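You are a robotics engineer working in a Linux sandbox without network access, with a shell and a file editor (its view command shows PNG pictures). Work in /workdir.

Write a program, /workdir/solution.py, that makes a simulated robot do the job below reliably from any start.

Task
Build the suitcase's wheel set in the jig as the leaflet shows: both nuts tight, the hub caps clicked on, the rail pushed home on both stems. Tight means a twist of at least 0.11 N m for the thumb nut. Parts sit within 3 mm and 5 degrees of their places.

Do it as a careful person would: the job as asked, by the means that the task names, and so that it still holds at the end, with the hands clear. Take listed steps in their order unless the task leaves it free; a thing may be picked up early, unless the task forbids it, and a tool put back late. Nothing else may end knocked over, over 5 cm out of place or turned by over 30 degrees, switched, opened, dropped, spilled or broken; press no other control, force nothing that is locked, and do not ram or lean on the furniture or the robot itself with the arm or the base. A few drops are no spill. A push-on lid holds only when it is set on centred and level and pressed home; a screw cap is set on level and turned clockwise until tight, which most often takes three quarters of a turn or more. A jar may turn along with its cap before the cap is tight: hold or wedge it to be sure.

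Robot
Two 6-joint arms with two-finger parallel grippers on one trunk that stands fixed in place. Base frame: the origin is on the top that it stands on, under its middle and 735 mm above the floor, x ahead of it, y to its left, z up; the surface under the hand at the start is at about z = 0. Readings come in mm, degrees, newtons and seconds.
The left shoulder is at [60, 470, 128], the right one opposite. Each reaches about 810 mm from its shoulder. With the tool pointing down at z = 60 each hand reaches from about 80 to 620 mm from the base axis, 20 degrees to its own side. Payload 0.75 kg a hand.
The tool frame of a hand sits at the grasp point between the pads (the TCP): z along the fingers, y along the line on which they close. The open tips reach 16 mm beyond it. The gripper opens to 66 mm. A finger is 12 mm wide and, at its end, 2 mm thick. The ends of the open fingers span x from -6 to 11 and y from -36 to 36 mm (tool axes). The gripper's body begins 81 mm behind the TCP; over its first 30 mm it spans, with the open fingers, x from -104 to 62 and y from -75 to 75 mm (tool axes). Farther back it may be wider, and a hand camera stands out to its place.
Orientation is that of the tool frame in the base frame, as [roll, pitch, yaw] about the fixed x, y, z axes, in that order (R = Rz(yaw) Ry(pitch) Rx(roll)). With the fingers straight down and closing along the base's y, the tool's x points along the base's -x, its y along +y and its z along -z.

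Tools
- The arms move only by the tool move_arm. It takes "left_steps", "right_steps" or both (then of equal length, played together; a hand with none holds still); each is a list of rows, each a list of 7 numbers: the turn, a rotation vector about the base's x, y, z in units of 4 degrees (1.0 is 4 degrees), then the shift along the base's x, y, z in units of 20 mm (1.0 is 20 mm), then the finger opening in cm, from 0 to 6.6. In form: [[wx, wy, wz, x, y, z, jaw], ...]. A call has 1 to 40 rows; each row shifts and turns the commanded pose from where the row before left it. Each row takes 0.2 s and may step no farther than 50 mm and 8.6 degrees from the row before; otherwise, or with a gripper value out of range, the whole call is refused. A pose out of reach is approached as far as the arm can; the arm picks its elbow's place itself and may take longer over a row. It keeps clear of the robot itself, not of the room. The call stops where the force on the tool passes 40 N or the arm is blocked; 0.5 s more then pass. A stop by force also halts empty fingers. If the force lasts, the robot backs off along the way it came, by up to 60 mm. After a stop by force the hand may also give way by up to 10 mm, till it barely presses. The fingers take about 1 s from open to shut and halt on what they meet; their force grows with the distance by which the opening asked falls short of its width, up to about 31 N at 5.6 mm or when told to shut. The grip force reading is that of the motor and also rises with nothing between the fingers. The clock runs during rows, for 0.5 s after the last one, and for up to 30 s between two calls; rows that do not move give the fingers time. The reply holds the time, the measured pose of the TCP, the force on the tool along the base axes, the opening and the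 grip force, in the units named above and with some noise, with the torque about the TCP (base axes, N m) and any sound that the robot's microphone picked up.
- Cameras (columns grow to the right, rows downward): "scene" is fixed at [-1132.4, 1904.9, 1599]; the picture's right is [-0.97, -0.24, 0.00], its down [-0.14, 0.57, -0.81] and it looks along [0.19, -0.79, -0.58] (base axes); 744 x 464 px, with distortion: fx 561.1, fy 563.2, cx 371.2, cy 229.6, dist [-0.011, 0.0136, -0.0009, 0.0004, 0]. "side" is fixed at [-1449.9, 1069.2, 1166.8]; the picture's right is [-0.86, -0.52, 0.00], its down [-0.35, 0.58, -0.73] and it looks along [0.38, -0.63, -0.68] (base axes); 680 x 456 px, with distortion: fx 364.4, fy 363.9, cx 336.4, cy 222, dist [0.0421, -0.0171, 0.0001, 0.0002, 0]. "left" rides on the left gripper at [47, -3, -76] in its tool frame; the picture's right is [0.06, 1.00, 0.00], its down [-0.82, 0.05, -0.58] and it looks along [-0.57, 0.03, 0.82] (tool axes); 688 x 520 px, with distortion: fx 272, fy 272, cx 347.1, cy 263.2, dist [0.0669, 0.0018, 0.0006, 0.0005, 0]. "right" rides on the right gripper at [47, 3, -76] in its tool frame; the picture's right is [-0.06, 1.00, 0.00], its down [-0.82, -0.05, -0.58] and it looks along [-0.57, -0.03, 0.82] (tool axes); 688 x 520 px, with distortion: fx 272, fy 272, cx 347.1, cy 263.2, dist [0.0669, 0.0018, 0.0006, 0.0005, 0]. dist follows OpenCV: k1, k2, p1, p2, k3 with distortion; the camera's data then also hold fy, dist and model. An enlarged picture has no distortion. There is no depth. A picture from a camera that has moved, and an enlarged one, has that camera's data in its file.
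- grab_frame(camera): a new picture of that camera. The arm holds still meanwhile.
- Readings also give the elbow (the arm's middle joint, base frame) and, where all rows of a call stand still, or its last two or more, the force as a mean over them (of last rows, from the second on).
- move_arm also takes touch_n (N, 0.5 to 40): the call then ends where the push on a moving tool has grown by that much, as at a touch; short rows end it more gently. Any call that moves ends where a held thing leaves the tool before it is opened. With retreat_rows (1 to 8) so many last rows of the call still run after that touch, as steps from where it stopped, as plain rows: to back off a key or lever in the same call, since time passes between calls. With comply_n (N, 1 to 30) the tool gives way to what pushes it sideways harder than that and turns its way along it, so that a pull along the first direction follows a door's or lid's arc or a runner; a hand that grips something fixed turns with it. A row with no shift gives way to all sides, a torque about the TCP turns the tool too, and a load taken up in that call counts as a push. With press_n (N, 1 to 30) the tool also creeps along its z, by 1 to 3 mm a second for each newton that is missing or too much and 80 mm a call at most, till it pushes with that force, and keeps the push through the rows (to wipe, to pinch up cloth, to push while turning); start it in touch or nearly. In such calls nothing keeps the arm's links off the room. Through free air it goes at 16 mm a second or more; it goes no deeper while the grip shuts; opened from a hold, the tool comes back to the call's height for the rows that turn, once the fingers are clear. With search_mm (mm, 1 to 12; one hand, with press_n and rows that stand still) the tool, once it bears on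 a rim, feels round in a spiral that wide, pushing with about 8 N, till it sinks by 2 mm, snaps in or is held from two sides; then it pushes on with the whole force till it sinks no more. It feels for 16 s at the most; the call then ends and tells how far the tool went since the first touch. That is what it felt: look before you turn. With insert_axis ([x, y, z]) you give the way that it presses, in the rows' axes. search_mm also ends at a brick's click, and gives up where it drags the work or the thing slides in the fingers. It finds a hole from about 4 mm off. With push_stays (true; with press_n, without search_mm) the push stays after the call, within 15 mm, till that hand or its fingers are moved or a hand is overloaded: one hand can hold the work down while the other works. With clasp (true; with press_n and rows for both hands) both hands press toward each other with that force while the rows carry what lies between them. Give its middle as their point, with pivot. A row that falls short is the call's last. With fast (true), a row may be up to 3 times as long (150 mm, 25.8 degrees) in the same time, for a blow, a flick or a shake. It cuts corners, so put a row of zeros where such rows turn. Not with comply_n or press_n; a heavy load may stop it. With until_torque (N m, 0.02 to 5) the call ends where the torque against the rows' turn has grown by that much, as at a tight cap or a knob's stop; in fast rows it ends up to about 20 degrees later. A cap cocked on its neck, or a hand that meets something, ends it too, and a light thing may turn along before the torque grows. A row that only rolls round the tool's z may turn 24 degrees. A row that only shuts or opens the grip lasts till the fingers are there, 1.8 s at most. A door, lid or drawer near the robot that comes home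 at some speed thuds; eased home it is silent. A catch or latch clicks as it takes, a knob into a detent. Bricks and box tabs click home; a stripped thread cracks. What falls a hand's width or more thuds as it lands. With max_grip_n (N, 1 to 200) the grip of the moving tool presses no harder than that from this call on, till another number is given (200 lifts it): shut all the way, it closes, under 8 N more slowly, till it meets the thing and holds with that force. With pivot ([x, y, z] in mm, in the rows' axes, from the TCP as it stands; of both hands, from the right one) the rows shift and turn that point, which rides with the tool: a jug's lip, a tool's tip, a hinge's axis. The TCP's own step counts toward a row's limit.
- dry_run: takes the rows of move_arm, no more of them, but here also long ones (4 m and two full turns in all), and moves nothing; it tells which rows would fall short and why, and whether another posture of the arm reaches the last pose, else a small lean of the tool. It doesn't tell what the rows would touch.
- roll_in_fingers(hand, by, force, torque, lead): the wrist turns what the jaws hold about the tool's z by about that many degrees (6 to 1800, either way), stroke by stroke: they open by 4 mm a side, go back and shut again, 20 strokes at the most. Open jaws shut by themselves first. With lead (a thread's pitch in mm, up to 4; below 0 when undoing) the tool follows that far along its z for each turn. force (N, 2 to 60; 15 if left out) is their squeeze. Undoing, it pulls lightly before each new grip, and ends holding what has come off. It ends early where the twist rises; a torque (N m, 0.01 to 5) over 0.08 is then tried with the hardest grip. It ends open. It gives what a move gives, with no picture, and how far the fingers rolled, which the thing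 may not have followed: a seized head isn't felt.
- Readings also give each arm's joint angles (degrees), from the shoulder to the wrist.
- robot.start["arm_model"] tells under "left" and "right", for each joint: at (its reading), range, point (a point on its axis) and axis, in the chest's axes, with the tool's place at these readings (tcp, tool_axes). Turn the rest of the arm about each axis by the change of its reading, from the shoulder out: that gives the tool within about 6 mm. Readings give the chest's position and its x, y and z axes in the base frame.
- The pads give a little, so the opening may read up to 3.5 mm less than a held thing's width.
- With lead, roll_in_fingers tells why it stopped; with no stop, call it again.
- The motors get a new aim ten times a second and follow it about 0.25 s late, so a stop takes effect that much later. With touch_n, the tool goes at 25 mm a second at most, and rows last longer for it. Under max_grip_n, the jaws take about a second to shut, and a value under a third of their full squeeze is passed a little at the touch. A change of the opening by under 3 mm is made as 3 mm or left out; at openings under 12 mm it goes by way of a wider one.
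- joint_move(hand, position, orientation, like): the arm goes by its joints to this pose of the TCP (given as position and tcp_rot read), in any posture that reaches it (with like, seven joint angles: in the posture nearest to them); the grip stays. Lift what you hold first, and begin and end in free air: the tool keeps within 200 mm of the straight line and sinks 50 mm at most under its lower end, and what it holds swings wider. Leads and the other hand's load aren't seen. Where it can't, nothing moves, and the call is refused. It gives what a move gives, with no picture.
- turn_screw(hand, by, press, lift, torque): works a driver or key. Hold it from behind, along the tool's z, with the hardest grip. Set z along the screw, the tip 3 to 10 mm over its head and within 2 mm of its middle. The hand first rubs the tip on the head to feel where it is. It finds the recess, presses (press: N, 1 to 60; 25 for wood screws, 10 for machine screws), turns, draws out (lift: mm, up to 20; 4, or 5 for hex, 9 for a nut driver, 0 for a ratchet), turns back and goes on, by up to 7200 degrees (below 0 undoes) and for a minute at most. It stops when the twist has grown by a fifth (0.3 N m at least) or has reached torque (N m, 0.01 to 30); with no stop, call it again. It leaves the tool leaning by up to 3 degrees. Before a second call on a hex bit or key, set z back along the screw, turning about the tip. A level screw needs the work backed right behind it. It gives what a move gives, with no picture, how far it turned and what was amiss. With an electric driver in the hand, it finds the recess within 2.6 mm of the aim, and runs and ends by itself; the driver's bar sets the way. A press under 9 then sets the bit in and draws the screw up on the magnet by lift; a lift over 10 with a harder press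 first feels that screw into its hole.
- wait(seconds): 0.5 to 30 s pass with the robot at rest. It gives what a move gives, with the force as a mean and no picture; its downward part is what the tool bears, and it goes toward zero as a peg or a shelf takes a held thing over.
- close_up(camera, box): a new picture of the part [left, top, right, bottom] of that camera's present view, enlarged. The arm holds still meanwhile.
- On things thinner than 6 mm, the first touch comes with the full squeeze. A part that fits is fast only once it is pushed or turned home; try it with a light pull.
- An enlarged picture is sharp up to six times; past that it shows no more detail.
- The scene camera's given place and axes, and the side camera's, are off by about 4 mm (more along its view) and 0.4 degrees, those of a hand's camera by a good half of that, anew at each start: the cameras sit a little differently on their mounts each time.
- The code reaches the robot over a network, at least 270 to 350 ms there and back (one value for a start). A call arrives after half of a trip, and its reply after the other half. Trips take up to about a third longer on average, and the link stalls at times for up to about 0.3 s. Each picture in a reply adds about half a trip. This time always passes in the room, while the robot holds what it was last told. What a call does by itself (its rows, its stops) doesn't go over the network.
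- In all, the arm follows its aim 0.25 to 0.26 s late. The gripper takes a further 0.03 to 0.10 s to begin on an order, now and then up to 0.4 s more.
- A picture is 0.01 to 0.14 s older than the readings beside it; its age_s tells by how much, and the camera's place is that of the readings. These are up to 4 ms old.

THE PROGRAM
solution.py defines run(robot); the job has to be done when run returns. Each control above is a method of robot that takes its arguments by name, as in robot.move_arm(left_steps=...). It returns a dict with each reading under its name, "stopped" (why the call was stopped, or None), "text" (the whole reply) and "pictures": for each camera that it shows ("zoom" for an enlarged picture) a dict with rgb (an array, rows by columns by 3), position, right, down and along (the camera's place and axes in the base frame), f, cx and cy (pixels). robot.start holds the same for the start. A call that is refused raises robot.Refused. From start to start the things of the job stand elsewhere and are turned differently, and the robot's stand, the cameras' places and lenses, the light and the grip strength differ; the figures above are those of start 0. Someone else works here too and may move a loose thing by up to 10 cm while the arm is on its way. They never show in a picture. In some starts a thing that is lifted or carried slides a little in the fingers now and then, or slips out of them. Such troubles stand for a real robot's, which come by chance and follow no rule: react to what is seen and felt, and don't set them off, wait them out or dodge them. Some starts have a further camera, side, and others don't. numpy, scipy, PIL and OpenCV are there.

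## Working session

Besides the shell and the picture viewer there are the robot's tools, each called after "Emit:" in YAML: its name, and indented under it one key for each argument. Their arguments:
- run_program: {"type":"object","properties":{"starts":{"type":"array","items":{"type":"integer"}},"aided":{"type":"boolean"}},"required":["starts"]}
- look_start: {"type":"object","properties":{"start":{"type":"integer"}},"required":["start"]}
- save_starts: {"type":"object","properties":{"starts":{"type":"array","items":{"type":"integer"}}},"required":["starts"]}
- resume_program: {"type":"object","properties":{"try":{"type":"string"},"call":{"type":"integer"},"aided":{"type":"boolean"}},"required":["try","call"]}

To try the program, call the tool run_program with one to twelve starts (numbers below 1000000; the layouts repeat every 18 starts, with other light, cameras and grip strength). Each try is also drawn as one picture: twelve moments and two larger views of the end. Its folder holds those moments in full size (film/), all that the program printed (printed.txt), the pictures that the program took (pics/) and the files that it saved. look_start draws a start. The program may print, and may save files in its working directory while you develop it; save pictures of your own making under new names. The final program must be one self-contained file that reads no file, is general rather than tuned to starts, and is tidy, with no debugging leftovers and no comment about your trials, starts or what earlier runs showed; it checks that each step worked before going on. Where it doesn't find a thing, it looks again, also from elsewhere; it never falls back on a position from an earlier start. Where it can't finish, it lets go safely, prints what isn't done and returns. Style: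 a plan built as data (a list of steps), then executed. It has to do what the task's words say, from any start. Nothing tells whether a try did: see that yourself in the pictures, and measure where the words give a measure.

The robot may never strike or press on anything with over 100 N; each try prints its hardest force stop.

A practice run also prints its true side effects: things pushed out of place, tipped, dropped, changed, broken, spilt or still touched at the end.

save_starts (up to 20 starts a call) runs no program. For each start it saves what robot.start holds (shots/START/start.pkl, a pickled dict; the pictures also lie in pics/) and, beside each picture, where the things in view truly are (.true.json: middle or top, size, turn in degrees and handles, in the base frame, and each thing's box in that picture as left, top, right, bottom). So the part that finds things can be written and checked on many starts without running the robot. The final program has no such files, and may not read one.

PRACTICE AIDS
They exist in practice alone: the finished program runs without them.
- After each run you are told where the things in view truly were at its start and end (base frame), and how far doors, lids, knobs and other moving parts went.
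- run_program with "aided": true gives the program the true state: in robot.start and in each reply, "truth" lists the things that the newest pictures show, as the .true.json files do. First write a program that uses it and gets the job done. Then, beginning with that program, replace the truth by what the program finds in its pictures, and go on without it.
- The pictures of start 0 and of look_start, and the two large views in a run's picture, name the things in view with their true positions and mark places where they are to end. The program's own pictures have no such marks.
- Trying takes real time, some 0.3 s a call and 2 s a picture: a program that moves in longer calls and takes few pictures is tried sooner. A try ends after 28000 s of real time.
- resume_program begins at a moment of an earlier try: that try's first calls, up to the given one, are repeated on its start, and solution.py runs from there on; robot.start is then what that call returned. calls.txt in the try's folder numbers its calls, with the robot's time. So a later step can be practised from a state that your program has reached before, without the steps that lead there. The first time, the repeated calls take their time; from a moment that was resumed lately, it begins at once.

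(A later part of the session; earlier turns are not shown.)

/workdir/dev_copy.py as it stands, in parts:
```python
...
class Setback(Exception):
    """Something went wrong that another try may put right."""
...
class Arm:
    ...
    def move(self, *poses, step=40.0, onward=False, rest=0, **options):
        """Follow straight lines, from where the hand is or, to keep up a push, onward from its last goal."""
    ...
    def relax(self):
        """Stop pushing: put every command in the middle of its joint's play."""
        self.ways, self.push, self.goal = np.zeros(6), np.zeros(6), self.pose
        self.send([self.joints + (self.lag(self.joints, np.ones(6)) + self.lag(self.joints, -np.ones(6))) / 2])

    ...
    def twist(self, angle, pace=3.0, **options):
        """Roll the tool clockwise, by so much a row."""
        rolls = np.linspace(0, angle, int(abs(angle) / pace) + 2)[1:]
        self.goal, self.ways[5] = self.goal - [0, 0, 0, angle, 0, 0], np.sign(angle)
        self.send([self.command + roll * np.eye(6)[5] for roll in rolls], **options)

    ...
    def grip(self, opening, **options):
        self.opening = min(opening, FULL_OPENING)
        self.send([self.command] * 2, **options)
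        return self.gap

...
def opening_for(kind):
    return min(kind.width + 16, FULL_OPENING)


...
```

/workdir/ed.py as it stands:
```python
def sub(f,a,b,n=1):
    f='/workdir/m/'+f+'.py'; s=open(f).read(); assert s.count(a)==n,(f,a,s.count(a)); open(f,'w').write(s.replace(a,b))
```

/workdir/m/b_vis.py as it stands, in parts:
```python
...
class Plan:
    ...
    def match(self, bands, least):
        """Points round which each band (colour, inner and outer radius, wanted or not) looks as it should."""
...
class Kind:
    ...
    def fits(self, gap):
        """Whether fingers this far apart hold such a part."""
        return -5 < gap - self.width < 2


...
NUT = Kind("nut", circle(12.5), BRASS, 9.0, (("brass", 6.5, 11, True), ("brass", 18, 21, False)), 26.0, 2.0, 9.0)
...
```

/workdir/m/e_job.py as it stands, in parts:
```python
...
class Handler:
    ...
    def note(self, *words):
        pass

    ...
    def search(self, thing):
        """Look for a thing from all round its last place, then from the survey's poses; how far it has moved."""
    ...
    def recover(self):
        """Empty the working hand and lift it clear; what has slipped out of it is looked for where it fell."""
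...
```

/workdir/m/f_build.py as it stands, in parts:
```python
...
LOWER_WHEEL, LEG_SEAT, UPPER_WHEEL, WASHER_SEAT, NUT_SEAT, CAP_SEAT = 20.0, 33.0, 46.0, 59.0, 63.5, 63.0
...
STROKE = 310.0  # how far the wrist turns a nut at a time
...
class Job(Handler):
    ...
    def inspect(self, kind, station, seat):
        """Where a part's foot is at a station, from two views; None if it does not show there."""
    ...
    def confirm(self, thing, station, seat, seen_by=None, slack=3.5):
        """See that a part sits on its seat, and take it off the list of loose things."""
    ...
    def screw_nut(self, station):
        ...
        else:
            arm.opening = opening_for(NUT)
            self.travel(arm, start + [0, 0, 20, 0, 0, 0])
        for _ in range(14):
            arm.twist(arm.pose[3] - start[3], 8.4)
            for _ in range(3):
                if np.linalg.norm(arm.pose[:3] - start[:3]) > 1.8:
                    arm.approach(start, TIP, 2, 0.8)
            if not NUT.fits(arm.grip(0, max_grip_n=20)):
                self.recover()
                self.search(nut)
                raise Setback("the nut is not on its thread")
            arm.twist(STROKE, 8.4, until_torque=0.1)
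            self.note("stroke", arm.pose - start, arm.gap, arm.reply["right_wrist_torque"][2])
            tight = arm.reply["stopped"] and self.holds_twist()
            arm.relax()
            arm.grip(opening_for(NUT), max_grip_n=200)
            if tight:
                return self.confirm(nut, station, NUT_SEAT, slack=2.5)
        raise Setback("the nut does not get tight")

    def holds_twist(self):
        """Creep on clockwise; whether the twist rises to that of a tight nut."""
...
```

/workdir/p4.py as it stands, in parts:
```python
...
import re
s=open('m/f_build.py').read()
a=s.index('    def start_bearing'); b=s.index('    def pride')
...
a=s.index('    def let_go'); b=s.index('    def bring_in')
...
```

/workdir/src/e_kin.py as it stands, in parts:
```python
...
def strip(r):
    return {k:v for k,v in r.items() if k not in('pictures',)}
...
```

```bash
cd /workdir && sed -n 915,966p runs/079_start237/calls.txt | cut -c1-330; cat cs.sh; cat pc.py; ls runs/079_start237 | head -30
```

```text
915 1573.6 s move_arm
916 1574.7 s joint_move
917 1580.3 s move_arm
918 1580.7 s close_up
919 1582.8 s move_arm
920 1584.1 s move_arm
921 1585.3 s move_arm
922 1586.8 s move_arm
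923 1588.8 s move_arm
924 1594.1 s move_arm
925 1595.4 s move_arm
926 1597.5 s move_arm
927 1600.1 s move_arm
928 1601.2 s move_arm
929 1602.4 s move_arm
930 1603.7 s move_arm
931 1605.1 s move_arm
932 1613.4 s move_arm
933 1615.0 s move_arm
934 1616.3 s move_arm
935 1617.6 s move_arm
936 1618.8 s move_arm
937 1620.1 s move_arm
938 1621.6 s move_arm
939 1623.0 s move_arm
940 1624.6 s move_arm
941 1626.1 s move_arm
942 1627.3 s move_arm
943 1628.7 s move_arm
944 1630.0 s move_arm
945 1631.3 s move_arm
946 1632.8 s move_arm
947 1634.7 s move_arm
948 1646.2 s move_arm
949 1647.3 s move_arm
950 1648.7 s move_arm
951 1657.0 s move_arm
952 1658.6 s move_arm
953 1659.9 s move_arm
954 1661.2 s move_arm
955 1662.8 s move_arm
956 1664.5 s move_arm
957 1665.7 s move_arm
958 1667.2 s move_arm
959 1668.8 s move_arm
960 1670.3 s move_arm
961 1672.2 s move_arm
962 1673.7 s move_arm
963 1675.8 s move_arm
964 1676.9 s joint_move
965 1682.6 s move_arm
966 1683.0 s grab_frame
#!/bin/bash
# cs.sh rundir from to : call pattern
awk -v a=$2 -v b=$3 '$1>=a && $1<=b {c=substr($NF,1,1); if (($1-a)%50==0) printf "\n%d ", $1; else if (($1-a)%10==0) printf " "; printf "%s", c}' runs/$1/calls.txt; echo
"""python pc.py RUNDIR cols gain call call ... -> v/a.png"""
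import sys,glob,os,cv2,numpy as np
def files(run):
    calls=[l.split() for l in open(run+'/calls.txt') if l.split()[-1] in('grab_frame','close_up')]
    fs=sorted([f for f in glob.glob(run+'/pics/*.png') if not os.path.basename(f).startswith('000')],key=lambda p:int(os.path.basename(p).split('_')[0]))
    return dict(zip([int(c[0]) for c in calls][-len(fs):],fs))
if __name__=='__main__':
    cols,gain=int(sys.argv[2]),float(sys.argv[3]); ims=[]; run=sys.argv[1]; m=files(run)
    for c in sys.argv[4:]:
        if '/' in c: run=c; m=files(run); continue
        k=min(m,key=lambda k:abs(k-int(c))); im=cv2.imread(m[k]); im=cv2.resize(np.clip(im*gain,0,255).astype(np.uint8),(688,520))
        cv2.putText(im,f'{run[-7:]} {k}',(5,25),0,0.8,(0,255,255),2); ims.append(im)
    ims+=[ims[0]*0]*(-len(ims)%cols); out=np.vstack([np.hstack(ims[i:i+cols]) for i in range(0,len(ims),cols)])
    s=min(1,1380/out.shape[1]); os.path.exists('v/a.png') and os.remove('v/a.png'); cv2.imwrite('v/a.png',cv2.resize(out,None,fx=s,fy=s,interpolation=cv2.INTER_AREA))
calls.txt
film
film.png
pics
printed.txt
solution.py
```

```bash
cd /workdir && python pc.py runs/079_start237 2 1.0 912 918 966 968 runs/079_start245 970 979 && sed -n 915,980p runs/079_start245/calls.txt | awk '{printf "%s %s %s | ", $1,$2,substr($4,1,1)}'; cat m/z_dev.py; cat runs/079_start245/printed.txt
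```

```text
915 1621.2 m | 916 1629.5 m | 917 1631.2 m | 918 1632.6 m | 919 1634.6 m | 920 1644.5 m | 921 1646.1 m | 922 1647.8 m | 923 1656.1 m | 924 1658.1 m | 925 1670.4 m | 926 1671.5 m | 927 1672.9 m | 928 1681.1 m | 929 1683.1 m | 930 1693.0 m | 931 1694.0 m | 932 1695.5 m | 933 1703.7 m | 934 1705.5 m | 935 1715.0 m | 936 1716.0 m | 937 1717.5 m | 938 1725.7 m | 939 1727.3 m | 940 1728.7 m | 941 1730.2 m | 942 1731.6 m | 943 1733.0 m | 944 1734.5 m | 945 1736.5 m | 946 1740.8 m | 947 1742.3 m | 948 1743.7 m | 949 1745.2 m | 950 1746.6 m | 951 1748.5 m | 952 1750.0 m | 953 1751.0 m | 954 1752.6 m | 955 1755.8 m | 956 1757.5 m | 957 1758.7 m | 958 1759.9 m | 959 1761.1 m | 960 1762.4 m | 961 1763.7 m | 962 1764.9 m | 963 1766.1 m | 964 1767.5 m | 965 1769.2 m | 966 1770.4 m | 967 1771.8 m | 968 1773.5 m | 969 1774.7 m | 970 1776.0 m | 971 1777.3 m | 972 1778.5 m | 973 1779.9 m | 974 1786.0 m | 975 1787.6 m | 976 1789.6 m | 977 1790.7 j | 978 1793.9 m | 979 1794.3 g | 980 1796.0 m | 

# ---- development wrapper (not part of the final program)
import pickle, os, re, traceback, json, time
cv2.setNumThreads(1)
np.set_printoptions(precision=2, suppress=True, linewidth=200)
CFG = @CFG@
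class Proxy:
    def __init__(s, robot): s._r, s.n, s.start, s.Refused, s.t = robot, 0, robot.start, robot.Refused, 0; s.log = open('log.txt', 'w', buffering=1); s.job = None; s.odd = None; s.quiet = ()
    def __getattr__(s, name):
        if name.startswith('_'): raise AttributeError(name)
        def call(**k):
            s.n += 1
            try: r = getattr(s._r, name)(**k)
            except s.Refused as e: print(f'  !{s.n} {name} refused {e}', file=s.log); raise
            s.t = r.get('t', s.t)
            for l in r.get('text', '').split('\n'):
                if name not in ('grab_frame', 'close_up') and l and not re.match(r'(t:|left_|right_|chest|(left|right) joints allow|stops so far|truth)', l): print(f'  #{s.n} {name}: {l[:330]}', file=s.log)
            if r.get('truth') and name == 'move_arm' and CFG.get('axles'):
                T = r['truth']; T = T.get('things', T) if isinstance(T, dict) else T
                print('    T', s.n, *[f"{t['name'].split()[-1]}{t['centre']}z{t['foot_top_z']}t{t['tilt']}".replace(' ', '') for t in T if 'centre' in t and t['name'].split()[-1] in ('axle', 'wheel') and apart(t['centre'], s.job.arm.pose) < 30], file=s.log)
            if r.get('truth') and name == 'close_up' and s.job:
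                p = s.job.arm.pose; T = r['truth']; T = T.get('things', T) if isinstance(T, dict) else T
                print('    truth', *[f"{t['name'].split()[-1]}{[round(x) for x in t['centre']]}z{t['foot_top_z']}t{t['tilt']}".replace(' ', '') for t in T if 'centre' in t and t['name'].split()[-1] in KN and apart(t['centre'], p) < 60 and t['name'].split()[-1] not in s.quiet], file=s.log)
            if r.get('truth') and name in ('grab_frame', 'close_up'):
                T = r['truth']; T = T.get('things', T) if isinstance(T, dict) else T
                odd = [f"{t['name'].split()[-1]}{[round(x) for x in t['centre']]}z{t['foot_top_z']}t{t['tilt']}".replace(' ', '') for t in T if 'centre' in t and t['name'].split()[-1] in KN and t['name'].split()[0] in ('wheel', 'suitcase', 'castor', 'thumb', 'hub') and t.get('tilt', 0) > 6]
                if odd and odd != s.odd: print(f'  TILTED {s.n}', *odd, file=s.log); s.odd = odd
            return r
        return call
def fmt(w):
    if isinstance(w, (tuple, list)): return '(' + ' '.join(fmt(x) for x in w) + ')'
    if isinstance(w, (float, np.floating)): return f'{w:.2f}'
    return re.sub(r'\s+', ' ', str(w))
Handler.note = lambda s, *w: print(f'{s.robot.n}', *map(fmt, w), file=s.robot.log)
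_send = Arm.send
def send(s, commands, **o):
    before = s.joints.copy(); _send(s, commands, **o)
    print(s.side, s.robot.n, *np.round([*before, *s.joints, *s.sent, *s.ways, s.push[1]], 3), file=open('moves.txt', 'a'))
Arm.send = send
KN = {k.name: k for k in (*PARTS, STACK, *FALLEN, *UPTURNED.values())}
def save(job, i):
    st = dict(arms={s: {k: v for k, v in a.__dict__.items() if k not in ('robot', 'reply')} for s, a in job.arms.items()}, busy=job.busy and job.busy.side, n=job.robot.n, step=i)
    def plain(v):
        if isinstance(v, Thing): return ('THING', id(v), {**plain(v.__dict__), 'kind': v.kind.name})
        if isinstance(v, Bench): return ('BENCH', plain(v.__dict__))
        if isinstance(v, dict): return {k: plain(x) for k, x in v.items()}
        if isinstance(v, list): return [plain(x) for x in v]
        if isinstance(v, np.ndarray) and v.size > 1e5: return v.astype(np.float16)
        return v
    st['job'] = plain({k: v for k, v in job.__dict__.items() if k not in ('robot', 'arms', 'arm', 'busy', 'view')})
    st['pics'] = {s: {**p, 'rgb': p['rgb'] * 0} for s, p in job.robot.start['pictures'].items() if s in job.arms}
    import gzip; pickle.dump(st, gzip.open(f'state{i}.pkl.gz', 'wb', 1))
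def restore(job, f):
    import gzip; st = pickle.load(gzip.open(f)); memo = {}
    def live(v):
        if isinstance(v, tuple) and v and isinstance(v[0], str) and v[0] == 'THING': return memo.setdefault(v[1], Thing(**{**{k: x for k, x in live(v[2]).items() if k != 'fitted'}, 'kind': KN[v[2]['kind']]}))
        if isinstance(v, tuple) and v and isinstance(v[0], str) and v[0] == 'BENCH': b = Bench.__new__(Bench); b.__dict__.update(live(v[1])); return b
        if isinstance(v, dict): return {k: live(x) for k, x in v.items()}
        if isinstance(v, list): return [live(x) for x in v]
        if isinstance(v, np.ndarray) and v.dtype == np.float16: return v.astype(np.float32)
        return v
    job.__dict__.update(live(st['job'])); job.busy = job.arms.get(st['busy']); job.robot.n = st['n']
    for s, a in job.arms.items(): a.__dict__.update(st['arms'][s])
    for a in job.arms.values(): a.sent = st['arms'][a.side].get('sent', a.command)
    job.robot.start = {**job.robot.start, 'pictures': st['pics']}
    if st['step'] == 1: job.stations = job.middle * [1, 1, 0] + POCKET_PLACES @ about(2, job.yaw).T
    if not any(t.kind is STACK for t in job.bench.things): job.bench.things += [Thing(STACK, p.copy()) for p in job.stations]
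    if not hasattr(job.bench, 'cover'): job.bench.cover = job.bench.other * 0
    if 'played' not in st['arms']['right']:
        for a in job.arms.values(): a.played = 99; a.lags = Arm(job.robot, a.side).lags
    return st['step']
def run(robot):
    robot = Proxy(robot); first = 0
    if CFG.get('resume'): robot.start = robot._r.wait(seconds=0.5)
    job = robot.job = Job(robot)
    if CFG.get('resume'): first = restore(job, '/workdir/' + CFG['resume'])
    try:
        for i, (name, action, arguments) in list(enumerate(PLAN))[first:CFG.get('last')]:
            if i:
                save(job, i)
            robot.quiet = ('axle',) * (i > 2)
            print(f'== {i} {name} (call {robot.n}, t {robot.t:.0f}, cpu {time.process_time():.0f})', file=robot.log)
            job.attempt(name, action, arguments)
        print('DONE'); print('DONE', file=robot.log); job.withdraw()
    except Exception as e:
        print('FAILED', i, name, repr(e)[:150]); print('FAILED', traceback.format_exc()[-700:], file=robot.log)
Setback in 'upper wheel 1': the wheel has tilted in the fingers.
Setback in 'thumb nut 2': the nut is not on its thread.
The wheel set is built.
```

View /workdir/v/a.png

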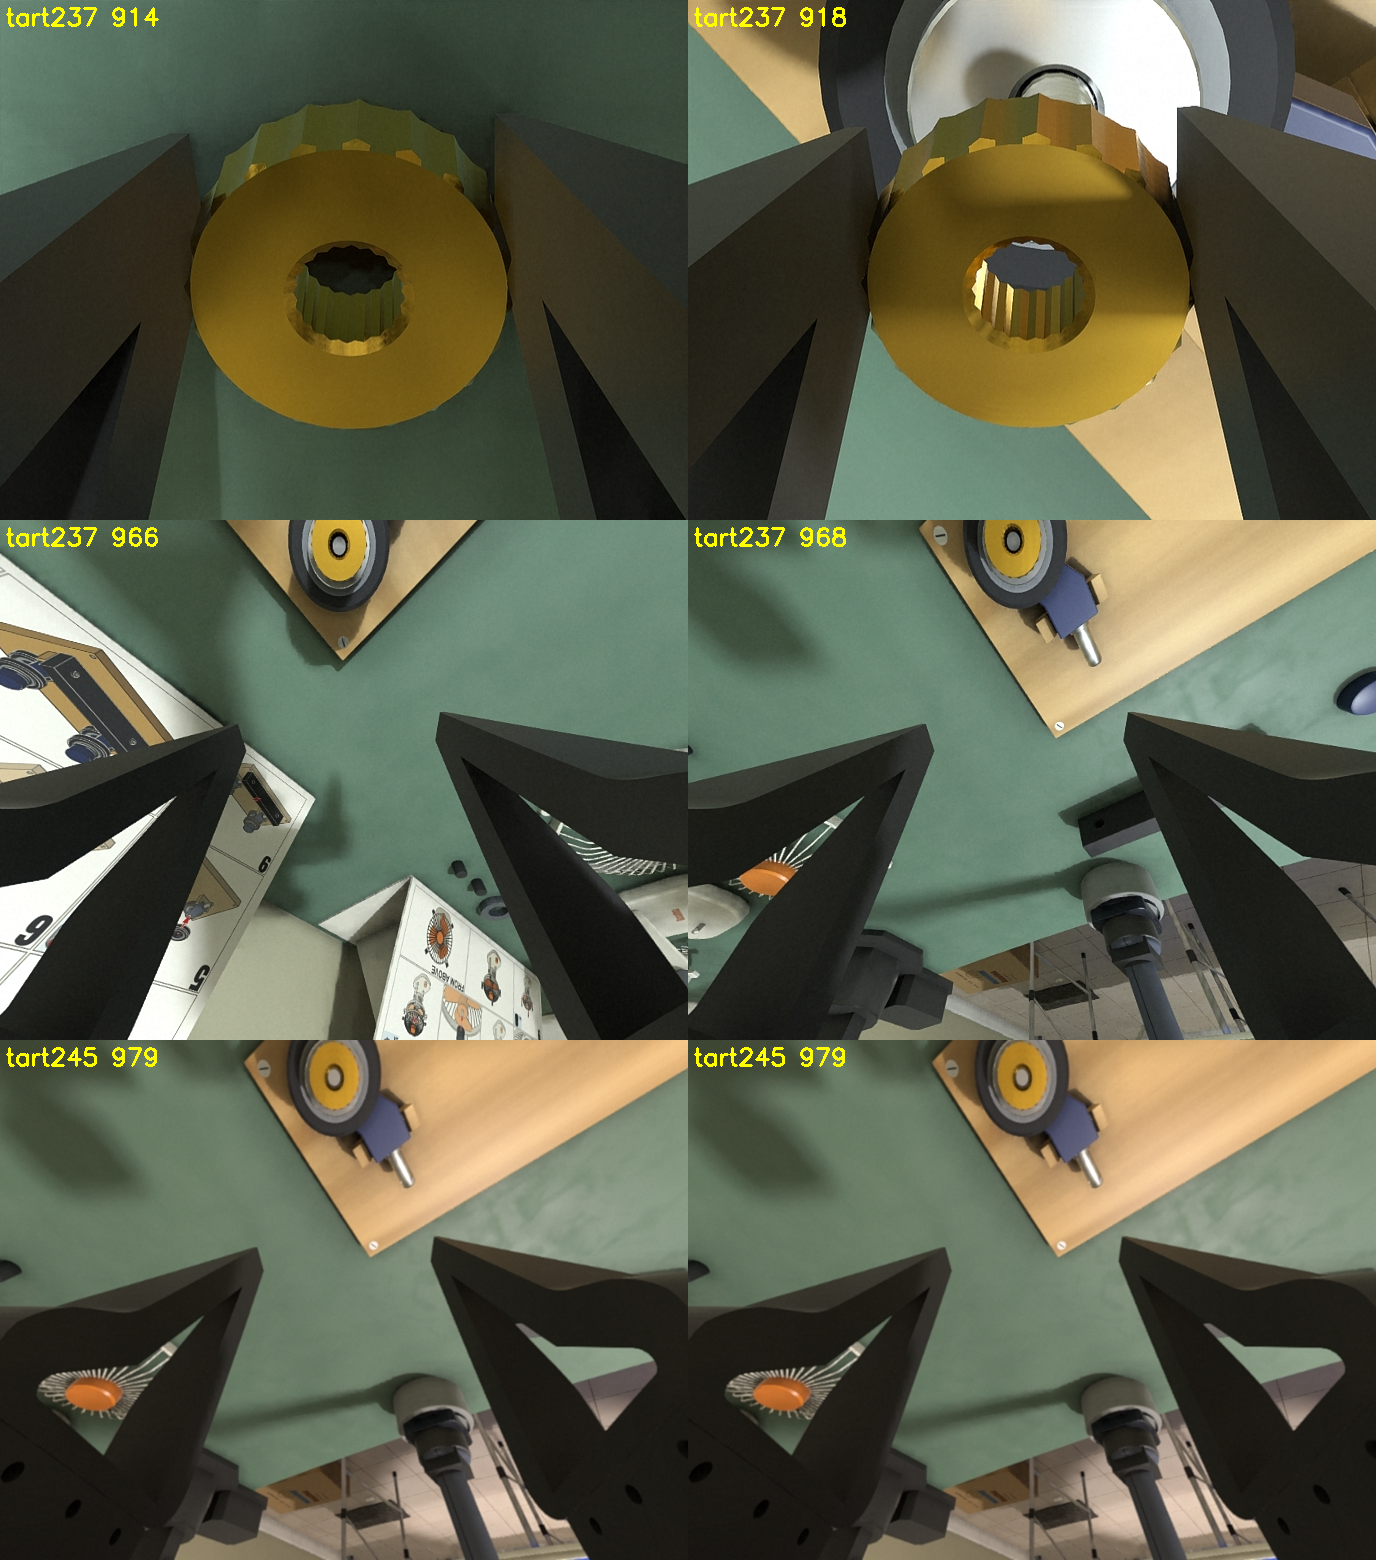

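```bash
cd /workdir && cat x/peek.py; cat > solution.py <<'EOF'
def run(robot):
    print(robot.start["text"])
    r = robot.wait(seconds=1)
    print(r["text"])
    r = robot.grab_frame(camera="right")
    r = robot.close_up(camera="right", box=[240, 150, 460, 330])
EOF
grep -n "def fits" -A6 m/d_world.py m/b_vis.py; grep -n "^NUT\|^CAP\|^WASHER\|^FINGERTIP\|^TIP\|def opening_for" -A2 m/*.py | head -50
```

```text
def run(robot):
    s = robot.start; print(s["right_position"], s["right_tcp_rot"], s["right_contact_force"], s["right_finger_gap"])
    r = robot.grab_frame(camera="right"); T = r['truth']; T = T.get('things', T) if isinstance(T, dict) else T
    p = robot.wait(seconds=0.5); print(p['right_position'], p['right_tcp_rot'], p['right_finger_gap'])
    for t in T:
        if 'centre' in t and abs(t['centre'][0] - p['right_position'][0]) < 80 and abs(t['centre'][1] - p['right_position'][1]) < 80: print(t['name'], t['centre'], t.get('foot_top_z'), t.get('tilt'))
m/b_vis.py:237:    def fits(self, gap):
m/b_vis.py-238-        """Whether fingers this far apart hold such a part."""
m/b_vis.py-239-        return -5 < gap - self.width < 2
m/b_vis.py-240-
m/b_vis.py-241-
m/b_vis.py-242-LEG_EDGES = (((-49, -24.6), (-30.3, -24.6)), ((-30.3, -24.6), (-7.5, -11.1)), ((-5.3, 10.4), (-30, 0.7)), ((-30, 0.7), (-49, 0.7)))
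m/b_vis.py-243-LEG_BOSS, LEG_BORE = unit(np.arange(-105, 100, 12.0)), 4.3
m/b_vis.py:263:WASHER = Kind("washer", circle(15.4), PALE, 4.0, (("grey", 7.5, 14, True), ("grey", 19, 22, False)), 31.0, -1.0, 4.0, 18.0)
m/b_vis.py:264:NUT = Kind("nut", circle(12.5), BRASS, 9.0, (("brass", 6.5, 11, True), ("brass", 18, 21, False)), 26.0, 2.0, 9.0)
m/b_vis.py:265:CAP = Kind("cap", circle(15.8, 9.0), BLUE, 12.5, (("blue", 0, 14, True), ("blue", 23, 27, False)), 32.0, 3.0, 12.5)
m/b_vis.py-266-RAIL = Kind("rail", RAIL_OUTLINE, GREY, 43.0, (), 22.0, 22.0, 43.0, period=180, discs=[(x, 0, 12) for x in range(-90, 91, 10)])
m/b_vis.py-267-SCREW = Kind("screw", circle(4.0), STEEL, 18.0, (("wood", 0, 2.5, False), ("wood", 5.7, 7.3, True)))
--
m/d_world.py:125:FINGERTIP = 16.0  # how far the tips reach beyond the TCP
m/d_world.py:126:TIP = np.array([0, 0, FINGERTIP])
m/d_world.py-127-BODY = np.array([[-104, 25, -81], [-104, -25, -81], [-104, 0, -81], [-60, 30, -81], [-60, -30, -81], [62, 35, -81], [62, -35, -81],
m/d_world.py-128-                 [62, 0, -81], [20, 75, -81], [20, -75, -81], [-20, 75, -81], [-20, -75, -81],
--
m/d_world.py:141:def opening_for(kind):
m/d_world.py-142-    return min(kind.width + 16, FULL_OPENING)
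m/d_world.py-143-
```

Emit:
resume_program:
  try: "079_start237"
  call: 961

```text
start 237: the program ran to its end; ended at 1675 s after 3 calls; force stops 0; side effects: wheel washer0 is still touched; picture: runs/080_start237/film.png
truly, at the start (base frame, mm): wheel axle middle [485.0, -297.0, 31.0], turned 120.0 degrees; wheel bearing middle [57.0, -63.0, 7.0], turned 64.0 degrees; suitcase wheel middle [358.0, 8.0, 6.0], turned -4.0 degrees; wheel bearing middle [498.0, -209.0, 7.0], turned -138.0 degrees; suitcase wheel middle [536.0, 167.0, 6.0], turned 93.0 degrees; castor leg middle [375.0, 81.0, 7.0], turned -80.0 degrees; wheel washer middle [405.0, -389.0, 20.0], turned -90.0 degrees; wheel axle middle [304.0, -465.0, 31.0], turned 78.0 degrees; wheel bearing middle [187.0, -170.0, 7.0], turned -170.0 degrees; suitcase wheel middle [268.0, 106.0, 6.0], turned 145.0 degrees; wheel bearing middle [394.0, -319.0, 7.0], turned -46.0 degrees; suitcase wheel middle [122.0, 72.0, 6.0], turned -100.0 degrees; castor leg middle [488.0, 86.0, 7.0], turned 65.0 degrees; wheel washer middle [405.0, -451.0, 20.0], turned -90.0 degrees; castor rail middle [130.0, -114.0, 22.0], turned 90.0 degrees; thumb nut middle [523.0, -494.0, 5.0], turned 64.0 degrees
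truly, at the end (base frame, mm): wheel axle middle [375.0, -95.0, 43.0], turned 86.0 degrees; wheel bearing middle [375.0, -244.0, 53.0], turned -56.0 degrees; suitcase wheel middle [375.0, -94.0, 26.0], turned -65.0 degrees; wheel bearing middle [375.0, -95.0, 53.0], turned -167.0 degrees; suitcase wheel middle [376.0, -95.0, 53.0], turned -8.0 degrees; castor leg middle [342.0, -251.0, 40.0], turned -90.0 degrees; wheel washer middle [376.0, -95.0, 62.0], turned -169.0 degrees; wheel axle middle [375.0, -244.0, 43.0], turned 85.0 degrees; wheel bearing middle [375.0, -244.0, 27.0], turned 141.0 degrees; suitcase wheel middle [375.0, -244.0, 52.0], turned 77.0 degrees; wheel bearing middle [375.0, -94.0, 27.0], turned -148.0 degrees; suitcase wheel middle [374.0, -244.0, 26.0], turned 164.0 degrees; castor leg middle [343.0, -101.0, 40.0], turned -90.0 degrees; wheel washer middle [375.0, -244.0, 61.0], turned -178.0 degrees; castor rail middle [130.0, -114.0, 22.0], turned 90.0 degrees; thumb nut middle [376.0, -95.0, 74.0], turned 2.0 degrees
t: 1672.2
left_position: [279.5, 390.2, 305.4]
left_tcp_rot: [176.0, 1.8, 157.1]
left_contact_force: [1.1, 0.6, 0.2]
left_mean force: [-0.04, -0.04, 0.04]
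left_wrist_torque: [0.01, 0.0, 0.0]
left_finger_gap: 63.7
left_finger_force: 0.1
left_joint angles: [23.4, -23.1, 0.0, 98.2, -4.1, 103.1, -0.5]
left_elbow: [2.2, 495.0, 427.0]
right_position: [371.5, -89.0, 78.3]
right_tcp_rot: [-179.2, -2.1, 28.3]
right_contact_force: [-2.1, -3.2, 2.3]
right_mean force: [-2.77, -3.24, 1.16]
right_wrist_torque: [-0.05, -0.05, 0.0]
right_finger_gap: 29.0
right_finger_force: 18.6
right_joint angles: [50.8, 28.8, 0.0, 77.6, -0.1, 71.4, -157.6]
right_elbow: [184.0, -317.9, 362.1]
right joints allow a turn about the tool's z of: [330.0, -10.0]
chest position: [-0.0, -0.1, 127.9]
chest axes: [[1.0, 0.0, 0.0], [0.0, 1.0, 0.0], [0.0, 0.0, 1.0]]
t: 1674.0
left_position: [279.5, 390.2, 305.4]
left_tcp_rot: [176.0, 1.8, 157.1]
left_contact_force: [0.0, -0.2, 0.9]
left_mean force: [-0.03, 0.03, -0.39]
left_wrist_torque: [0.0, -0.02, 0.02]
left_finger_gap: 63.7
left_finger_force: 0.1
left_joint angles: [23.4, -23.1, 0.0, 98.2, -4.1, 103.1, -0.5]
left_elbow: [2.2, 495.0, 427.0]
right_position: [371.5, -88.9, 78.2]
right_tcp_rot: [-179.2, -2.1, 28.4]
right_contact_force: [-1.1, -2.9, 3.0]
right_mean force: [-2.12, -2.16, 1.94]
right_wrist_torque: [-0.04, -0.01, -0.02]
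right_finger_gap: 29.0
right_finger_force: 19.0
right_joint angles: [50.8, 28.8, 0.0, 77.6, -0.1, 71.3, -157.6]
right_elbow: [184.0, -317.9, 362.1]
chest position: [-0.0, -0.1, 127.9]
chest axes: [[1.0, 0.0, 0.0], [0.0, 1.0, 0.0], [0.0, 0.0, 1.0]]
```

```bash
cd /workdir && cp final_v4.py solution.py && ls runs/080_start237/pics | tail -3 && python - <<'EOF'
import glob,cv2,numpy as np,os
fs=sorted(glob.glob('runs/080_start237/pics/*.png'),key=os.path.getmtime)[-2:]
print(fs)
ims=[cv2.resize(cv2.imread(f),(688,520)) for f in fs]
os.remove('v/a.png'); cv2.imwrite('v/a.png',np.hstack(ims))
EOF
cat runs/080_start237/calls.txt | tail -5; cat m/a_kin.py | sed -n 1,100p
```

```text
1027_right.png
1028_zoom.json
1028_zoom.png
['runs/080_start237/pics/1028_zoom.png', 'runs/080_start237/pics/1027_right.png']
960 1670.3 s move_arm
961 1672.2 s move_arm
962 1674.0 s wait
963 1674.4 s grab_frame
964 1674.9 s close_up
"""Build the suitcase's wheel set in its jig.

Both hands first survey the table and calibrate themselves on the round parts that they see.
The left hand ferries what the right one cannot reach; the right hand does the building.
Lengths are in mm and angles in degrees, in the base frame.
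"""
from contextlib import suppress
from dataclasses import dataclass, replace

import cv2
import numpy as np
from scipy import ndimage
from scipy.optimize import least_squares
from scipy.spatial.transform import Rotation

# ---------------------------------------------------------------- kinematics
# A pose is [x, y, z, yaw, lean about x, lean about y] of the TCP; without lean the tool points down.

SHOULDERS = {"left": np.array([60.0, 470.0, 128.0]), "right": np.array([60.0, -470.0, 128.0])}
TRUNK = np.zeros(3)
UPPER_ARM, FOREARM, HAND, ELBOW_OFFSET = 305.9, 300.0, 199.75, 11.235
JOINT_LIMITS = np.array([[-170, -100, 6, -170, 8, -168], [170, 67, 172, 170, 122, 168]])
DOWN = np.diag([-1.0, 1.0, -1.0])


def about(axis, angle):
    """Rotation matrices about the axis 1 (y) or 2 (z)."""
    c, s = np.cos(np.radians(angle)), np.sin(np.radians(angle))
    i, j = (axis + 1) % 3, (axis + 2) % 3
    matrix = np.zeros(np.shape(angle) + (3, 3))
    matrix[..., axis, axis], matrix[..., i, i], matrix[..., j, j] = 1, c, c
    matrix[..., i, j], matrix[..., j, i] = -s, s
    return matrix


def rotation(vector):
    return Rotation.from_rotvec(vector, degrees=True).as_matrix()


def unit(angle):
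    """Level unit vectors at these headings."""
    a = np.radians(angle)
    return np.stack([np.cos(a), np.sin(a), np.zeros_like(a)], -1)


def heading(vector):
    return np.degrees(np.arctan2(vector[1], vector[0]))


def wrap(angle, period=360):
    return (angle + period / 2) % period - period / 2


def apart(a, b):
    """Level distance between points."""
    return np.linalg.norm(np.asarray(a)[..., :2] - np.asarray(b)[..., :2], axis=-1)


def make_pose(point, yaw=0.0, lean=(0.0, 0.0)):
    return np.array([*point, yaw, *lean], float)


def at_height(pose, z):
    return np.array([*pose[:2], z, *pose[3:]], float)


def axes_of(pose):
    return rotation([pose[4], pose[5], 0]) @ about(2, pose[3]) @ DOWN


def pose_of(point, axes, near_yaw):
    normal = np.cross([0, 0, -1], axes[:, 2])
    lean = normal / max(np.linalg.norm(normal), 1e-9) * np.degrees(np.arccos(np.clip(-axes[2, 2], -1, 1)))
    yaw = heading((rotation(-lean) @ axes @ DOWN)[:, 0])
    return make_pose(point, near_yaw + wrap(yaw - near_yaw), lean[:2])


def forward(side, joints):
    """The TCP's place and axes for one set of joint angles, or for many."""
    q = np.moveaxis(joints, -1, 0)
    waist = about(2, q[0])
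    forearm = waist @ about(1, q[1] + q[2])
    axes = forearm @ about(2, q[3]) @ about(1, q[4]) @ about(2, q[5])
    elbow = SHOULDERS[side] + UPPER_ARM * (waist @ about(1, q[1] + ELBOW_OFFSET))[..., 2]
    return elbow + FOREARM * forearm[..., 2] + HAND * axes[..., 2], axes


def inverse(side, point, axes):
    """Joint angles with the elbow up; out of reach, the arm is stretched toward the point."""
    wrist = point - HAND * axes[:, 2] - SHOULDERS[side]
    span = min(np.linalg.norm(wrist), UPPER_ARM + FOREARM - 0.01)
    slope = np.degrees(np.arctan2(np.hypot(*wrist[:2]), wrist[2]))
    upper = np.degrees(np.arccos((UPPER_ARM**2 + span**2 - FOREARM**2) / (2 * UPPER_ARM * span)))
    lower = np.degrees(np.arccos((FOREARM**2 + span**2 - UPPER_ARM**2) / (2 * FOREARM * span)))
    waist, shoulder = heading(wrist), slope - upper - ELBOW_OFFSET
    m = (about(2, waist) @ about(1, slope + lower)).T @ axes
    return np.array([waist, shoulder, slope + lower - shoulder, heading(m[:, 2]),
                     np.degrees(np.arccos(np.clip(m[2, 2], -1, 1))), heading([-m[2, 0], m[2, 1]])])
```

View /workdir/v/a.png

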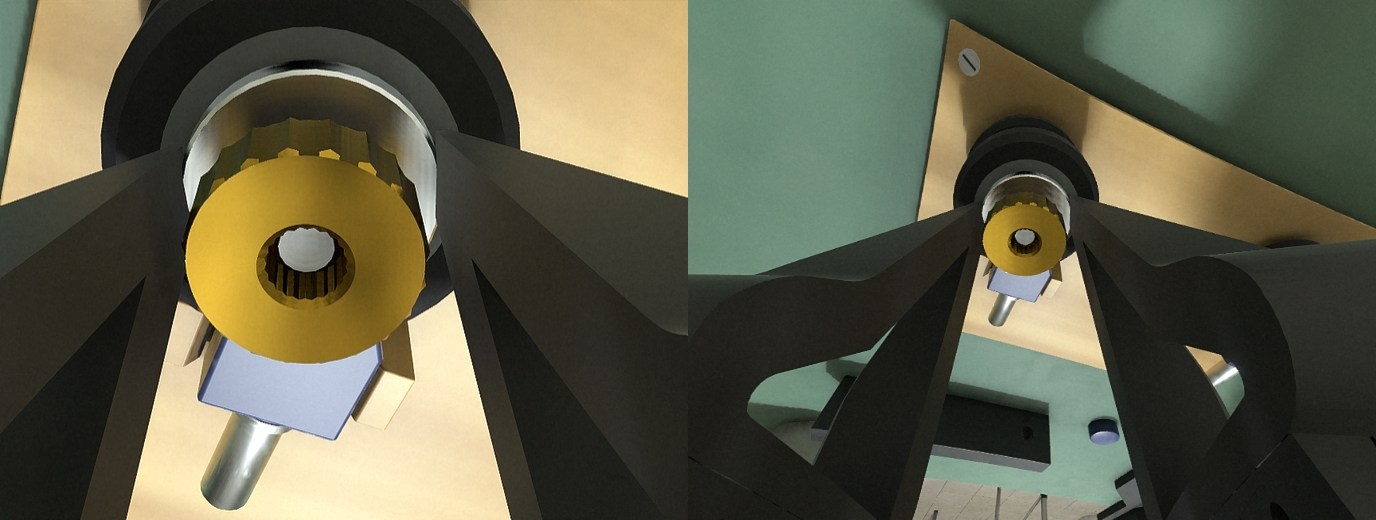

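```bash
cd /workdir && python - <<'EOF'
import glob,re,numpy as np
rows=[]
for f in sorted(glob.glob('runs/0[5-7]*/log.txt')):
    k=0
    for l in open(f):
        if l.startswith('=='): k=0; step=l.split('(')[0]
        m=re.match(r'(\d+) stroke \[(.*?)\] ([\d.]+) (\S+)',l)
        if m:
            v=[float(x) for x in m.group(2).split()]
            rows.append((f[5:-8],step.strip(),k,*v[:3],float(m.group(3)))); k+=1
print(len(rows))
a=np.array([r[2:] for r in rows])
for k in range(7):
    s=a[a[:,0]==k]
    if len(s): print(k,len(s),'z pct',np.percentile(s[:,3],[0,5,50,95,100]).round(1),'xy',np.percentile(np.hypot(s[:,1],s[:,2]),[50,95,100]).round(1),'gap',np.percentile(s[:,4],[0,50,100]))
for r in rows:
    if abs(r[5])>2.2 or r[6]>26.5: print(r)
EOF
ls runs/*/log.txt | tail -20; ls runs/*/moves.txt | tail -5
```

```text
7
0 1 z pct [0.3 0.3 0.3 0.3 0.3] xy [0.4 0.4 0.4] gap [24.3 24.3 24.3]
1 1 z pct [1.1 1.1 1.1 1.1 1.1] xy [0.7 0.7 0.7] gap [24.6 24.6 24.6]
2 1 z pct [-0.4 -0.4 -0.4 -0.4 -0.4] xy [0.8 0.8 0.8] gap [24.3 24.3 24.3]
3 1 z pct [0.5 0.5 0.5 0.5 0.5] xy [0.6 0.6 0.6] gap [24. 24. 24.]
4 1 z pct [1. 1. 1. 1. 1.] xy [1.6 1.6 1.6] gap [24.6 24.6 24.6]
5 1 z pct [-0.4 -0.4 -0.4 -0.4 -0.4] xy [0.2 0.2 0.2] gap [24.6 24.6 24.6]
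6 1 z pct [0.8 0.8 0.8 0.8 0.8] xy [0.7 0.7 0.7] gap [24. 24. 24.]
runs/048_start58/log.txt
runs/050_start208/log.txt
runs/050_start209/log.txt
runs/054_start208/log.txt
runs/055_start208/log.txt
runs/056_start200/log.txt
runs/057_start200/log.txt
runs/058_start200/log.txt
runs/059_start201/log.txt
runs/060_start58/log.txt
runs/061_start58/log.txt
runs/073_start226/log.txt
runs/074_start217/log.txt
runs/074_start235/log.txt
runs/076_start226/log.txt
runs/076_start227/log.txt
runs/076_start230/log.txt
runs/076_start235/log.txt
runs/077_start235/log.txt
runs/078_start225/log.txt
runs/076_start227/moves.txt
runs/076_start230/moves.txt
runs/076_start235/moves.txt
runs/077_start235/moves.txt
runs/078_start225/moves.txt
```

```bash
cd /workdir && python - <<'EOF'
# calls between the back-turn and the grip of each stroke, from the timing in calls.txt
import glob,numpy as np
for run in sorted(glob.glob('runs/079_*')):
    L=[l.split() for l in open(run+'/calls.txt')]
    L=[l for l in L if l[0].isdigit()]
    t=np.array([float(l[1]) for l in L]); d=np.diff(t,prepend=0); n=[l[-1] for l in L]
    long=[i for i in range(700,len(L)) if d[i]>7.6 and n[i]=='move_arm']
    print(run[-3:],' '.join(f'{b-a}' for a,b in zip(long,long[1:])))
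EOF
```

```text
236 137 7 3 2 3 2 3 4 3 4 3 2 3 46 5 3 9 3 2 3 2 3 2 3 2 3 70
237 12 3 5 3 5 3 10 3 5 3 2 3 51 16 3 21 4 6 3 2 41 6 44 3 2 11 12 54
238 4 3 7 3 2 3 2 3 2 3 2 3 39 4 3 4 3 6 3 6 3 2 3 2 3 31
239 3 6 3 4 3 5 3 6 3 45 5 3 7 3 8 3 2 3 5 3 2 3 39 40 8
240 8 3 2 3 2 3 2 3 2 3 9 3 38 12 3 2 3 2 3 2 3 2 3 2 3 142 28
241 155 6 3 10 3 2 3 14 3 4 3 4 3 41 4 3 6 3 7 3 7 3 4 3 12 3 90
242 5 3 2 3 2 3 2 3 2 3 10 3 50 7 3 4 3 2 3 4 3 2 3 2 3
243 4 3 7 3 2 3 2 3 4 3 7 3 42 4 3 2 3 2 3 2 3 4 3 2 3 100 34
244 5 3 7 3 4 3 6 3 6 3 6 3 54 5 8 3 9 3 4 3 2 3 4 3 2 3 118 11 9
245 7 3 2 3 2 3 4 3 5 3 2 3 77 8 3 11 3 4 3 2 3 2 3 2 3
246 4 3 11 3 4 3 4 3 4 3 8 3 48 6 3 5 3 4 3 4 3 17 3 4 3 81
247 134 4 3 2 3 2 3 2 3 5 3 5 3 35 7 3 2 3 2 3 2 3 2 3 4 3 102
```

```bash
cd /workdir && python - <<'EOF'
from ed import sub
sub('m/f_build.py', '''            if not NUT.fits(arm.grip(0, max_grip_n=20)):
                self.recover()
                self.search(nut)
                raise Setback("the nut is not on its thread")
            arm.twist(STROKE, 8.4, until_torque=0.1)
            self.note("stroke", arm.pose - start, arm.gap, arm.reply["right_wrist_torque"][2])
            tight = arm.reply["stopped"] and self.holds_twist()
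            arm.relax()
            arm.grip(opening_for(NUT), max_grip_n=200)
            if tight:
                return self.confirm(nut, station, NUT_SEAT, slack=2.5)
''', '''            gap = arm.grip(0, max_grip_n=20)
            if NUT.fits(gap):
                arm.twist(STROKE, 8.4, until_torque=0.1)
            self.note("stroke", arm.pose - start, gap, arm.reply["right_wrist_torque"][2])
            tight = arm.reply["stopped"] and self.holds_twist()
            arm.relax()
            arm.grip(opening_for(NUT), max_grip_n=200)
            if tight:
                return self.confirm(nut, station, NUT_SEAT, slack=2.5)
            if gap < NUT.width - 5:
                if self.inspect(NUT, station, NUT_SEAT + 3) is None:
                    self.search(nut)
                raise Setback("the nut is not between the fingers")
            if not NUT.fits(gap):  # the fingers were down on the washer
                start[2] += 1
                arm.move(start + [0, 0, 8, 0, 0, 0], step=8)
''')
EOF
cat ed.py; cat runs/079_start247/printed.txt; ./cs.sh 079_start247 900 1250
```

```text
def sub(f,a,b,n=1):
    f='/workdir/m/'+f+'.py'; s=open(f).read(); assert s.count(a)==n,(f,a,s.count(a)); open(f,'w').write(s.replace(a,b))
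Setback in 'hub cap 1': the right arm stopped short: stopped in row 6 (right hand): the force on the tool passed its limit at 40 N (the readings are from after the stop); the commanded pose is now the measured one.
Setback in 'hub cap 1': the fingers did not get down round the cap.
The wheel set is built.

900 mmmmmmmmmm mmmcmcmjmg mmmmcmmcmm mmmmmmmmmm mmmmmmmmmm
950 mmmmmmmmmm mmmmmmmmmm mmmmmmmmmm mmmmmmmcmc mjmgmmmmmm
1000 mmmmmmjmgm mmmmmmmmmm jmgmmmmmcm jmcmmmmmmm mmmmmmmmmm
1050 mmmmmmmmmm mmjmgmmmmc mmcmmmmmmm mmmmmmmmmm mmmmmmmmmj
1100 mgmmmmmmjm mmmmmmmmmg jmmmmmmmmm mmmmmmmmmm jmgmmTraceback (most recent call last):
  File "<stdin>", line 2, in <module>
  File "/workdir/ed.py", line 2, in sub
    f='/workdir/m/'+f+'.py'; s=open(f).read(); assert s.count(a)==n,(f,a,s.count(a)); open(f,'w').write(s.replace(a,b))
                               ~~~~^^^
FileNotFoundError: [Errno 2] No such file or directory: '/workdir/m/m/f_build.py.py'
```

```bash
cd /workdir && python pc.py runs/079_start247 2 1.0 989 993 1009 1022 1028 1032; sed -n 990,1024p runs/079_start247/calls.txt | awk '{printf "%s %s %s | ", $1,$2,substr($4,1,1)}'
```

```text
990 1881.4 m | 991 1882.5 j | 992 1890.1 m | 993 1890.4 g | 994 1892.5 m | 995 1894.1 m | 996 1895.4 m | 997 1896.6 m | 998 1897.8 m | 999 1899.1 m | 1000 1900.3 m | 1001 1901.5 m | 1002 1902.9 m | 1003 1904.9 m | 1004 1906.3 m | 1005 1908.9 m | 1006 1910.0 j | 1007 1912.0 m | 1008 1912.3 g | 1009 1914.5 m | 1010 1916.1 m | 1011 1917.3 m | 1012 1918.5 m | 1013 1919.8 m | 1014 1921.0 m | 1015 1922.2 m | 1016 1923.7 m | 1017 1925.7 m | 1018 1927.1 m | 1019 1929.3 m | 1020 1930.3 j | 1021 1937.0 m | 1022 1937.3 g | 1023 1939.3 m | 1024 1940.8 m | 
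```

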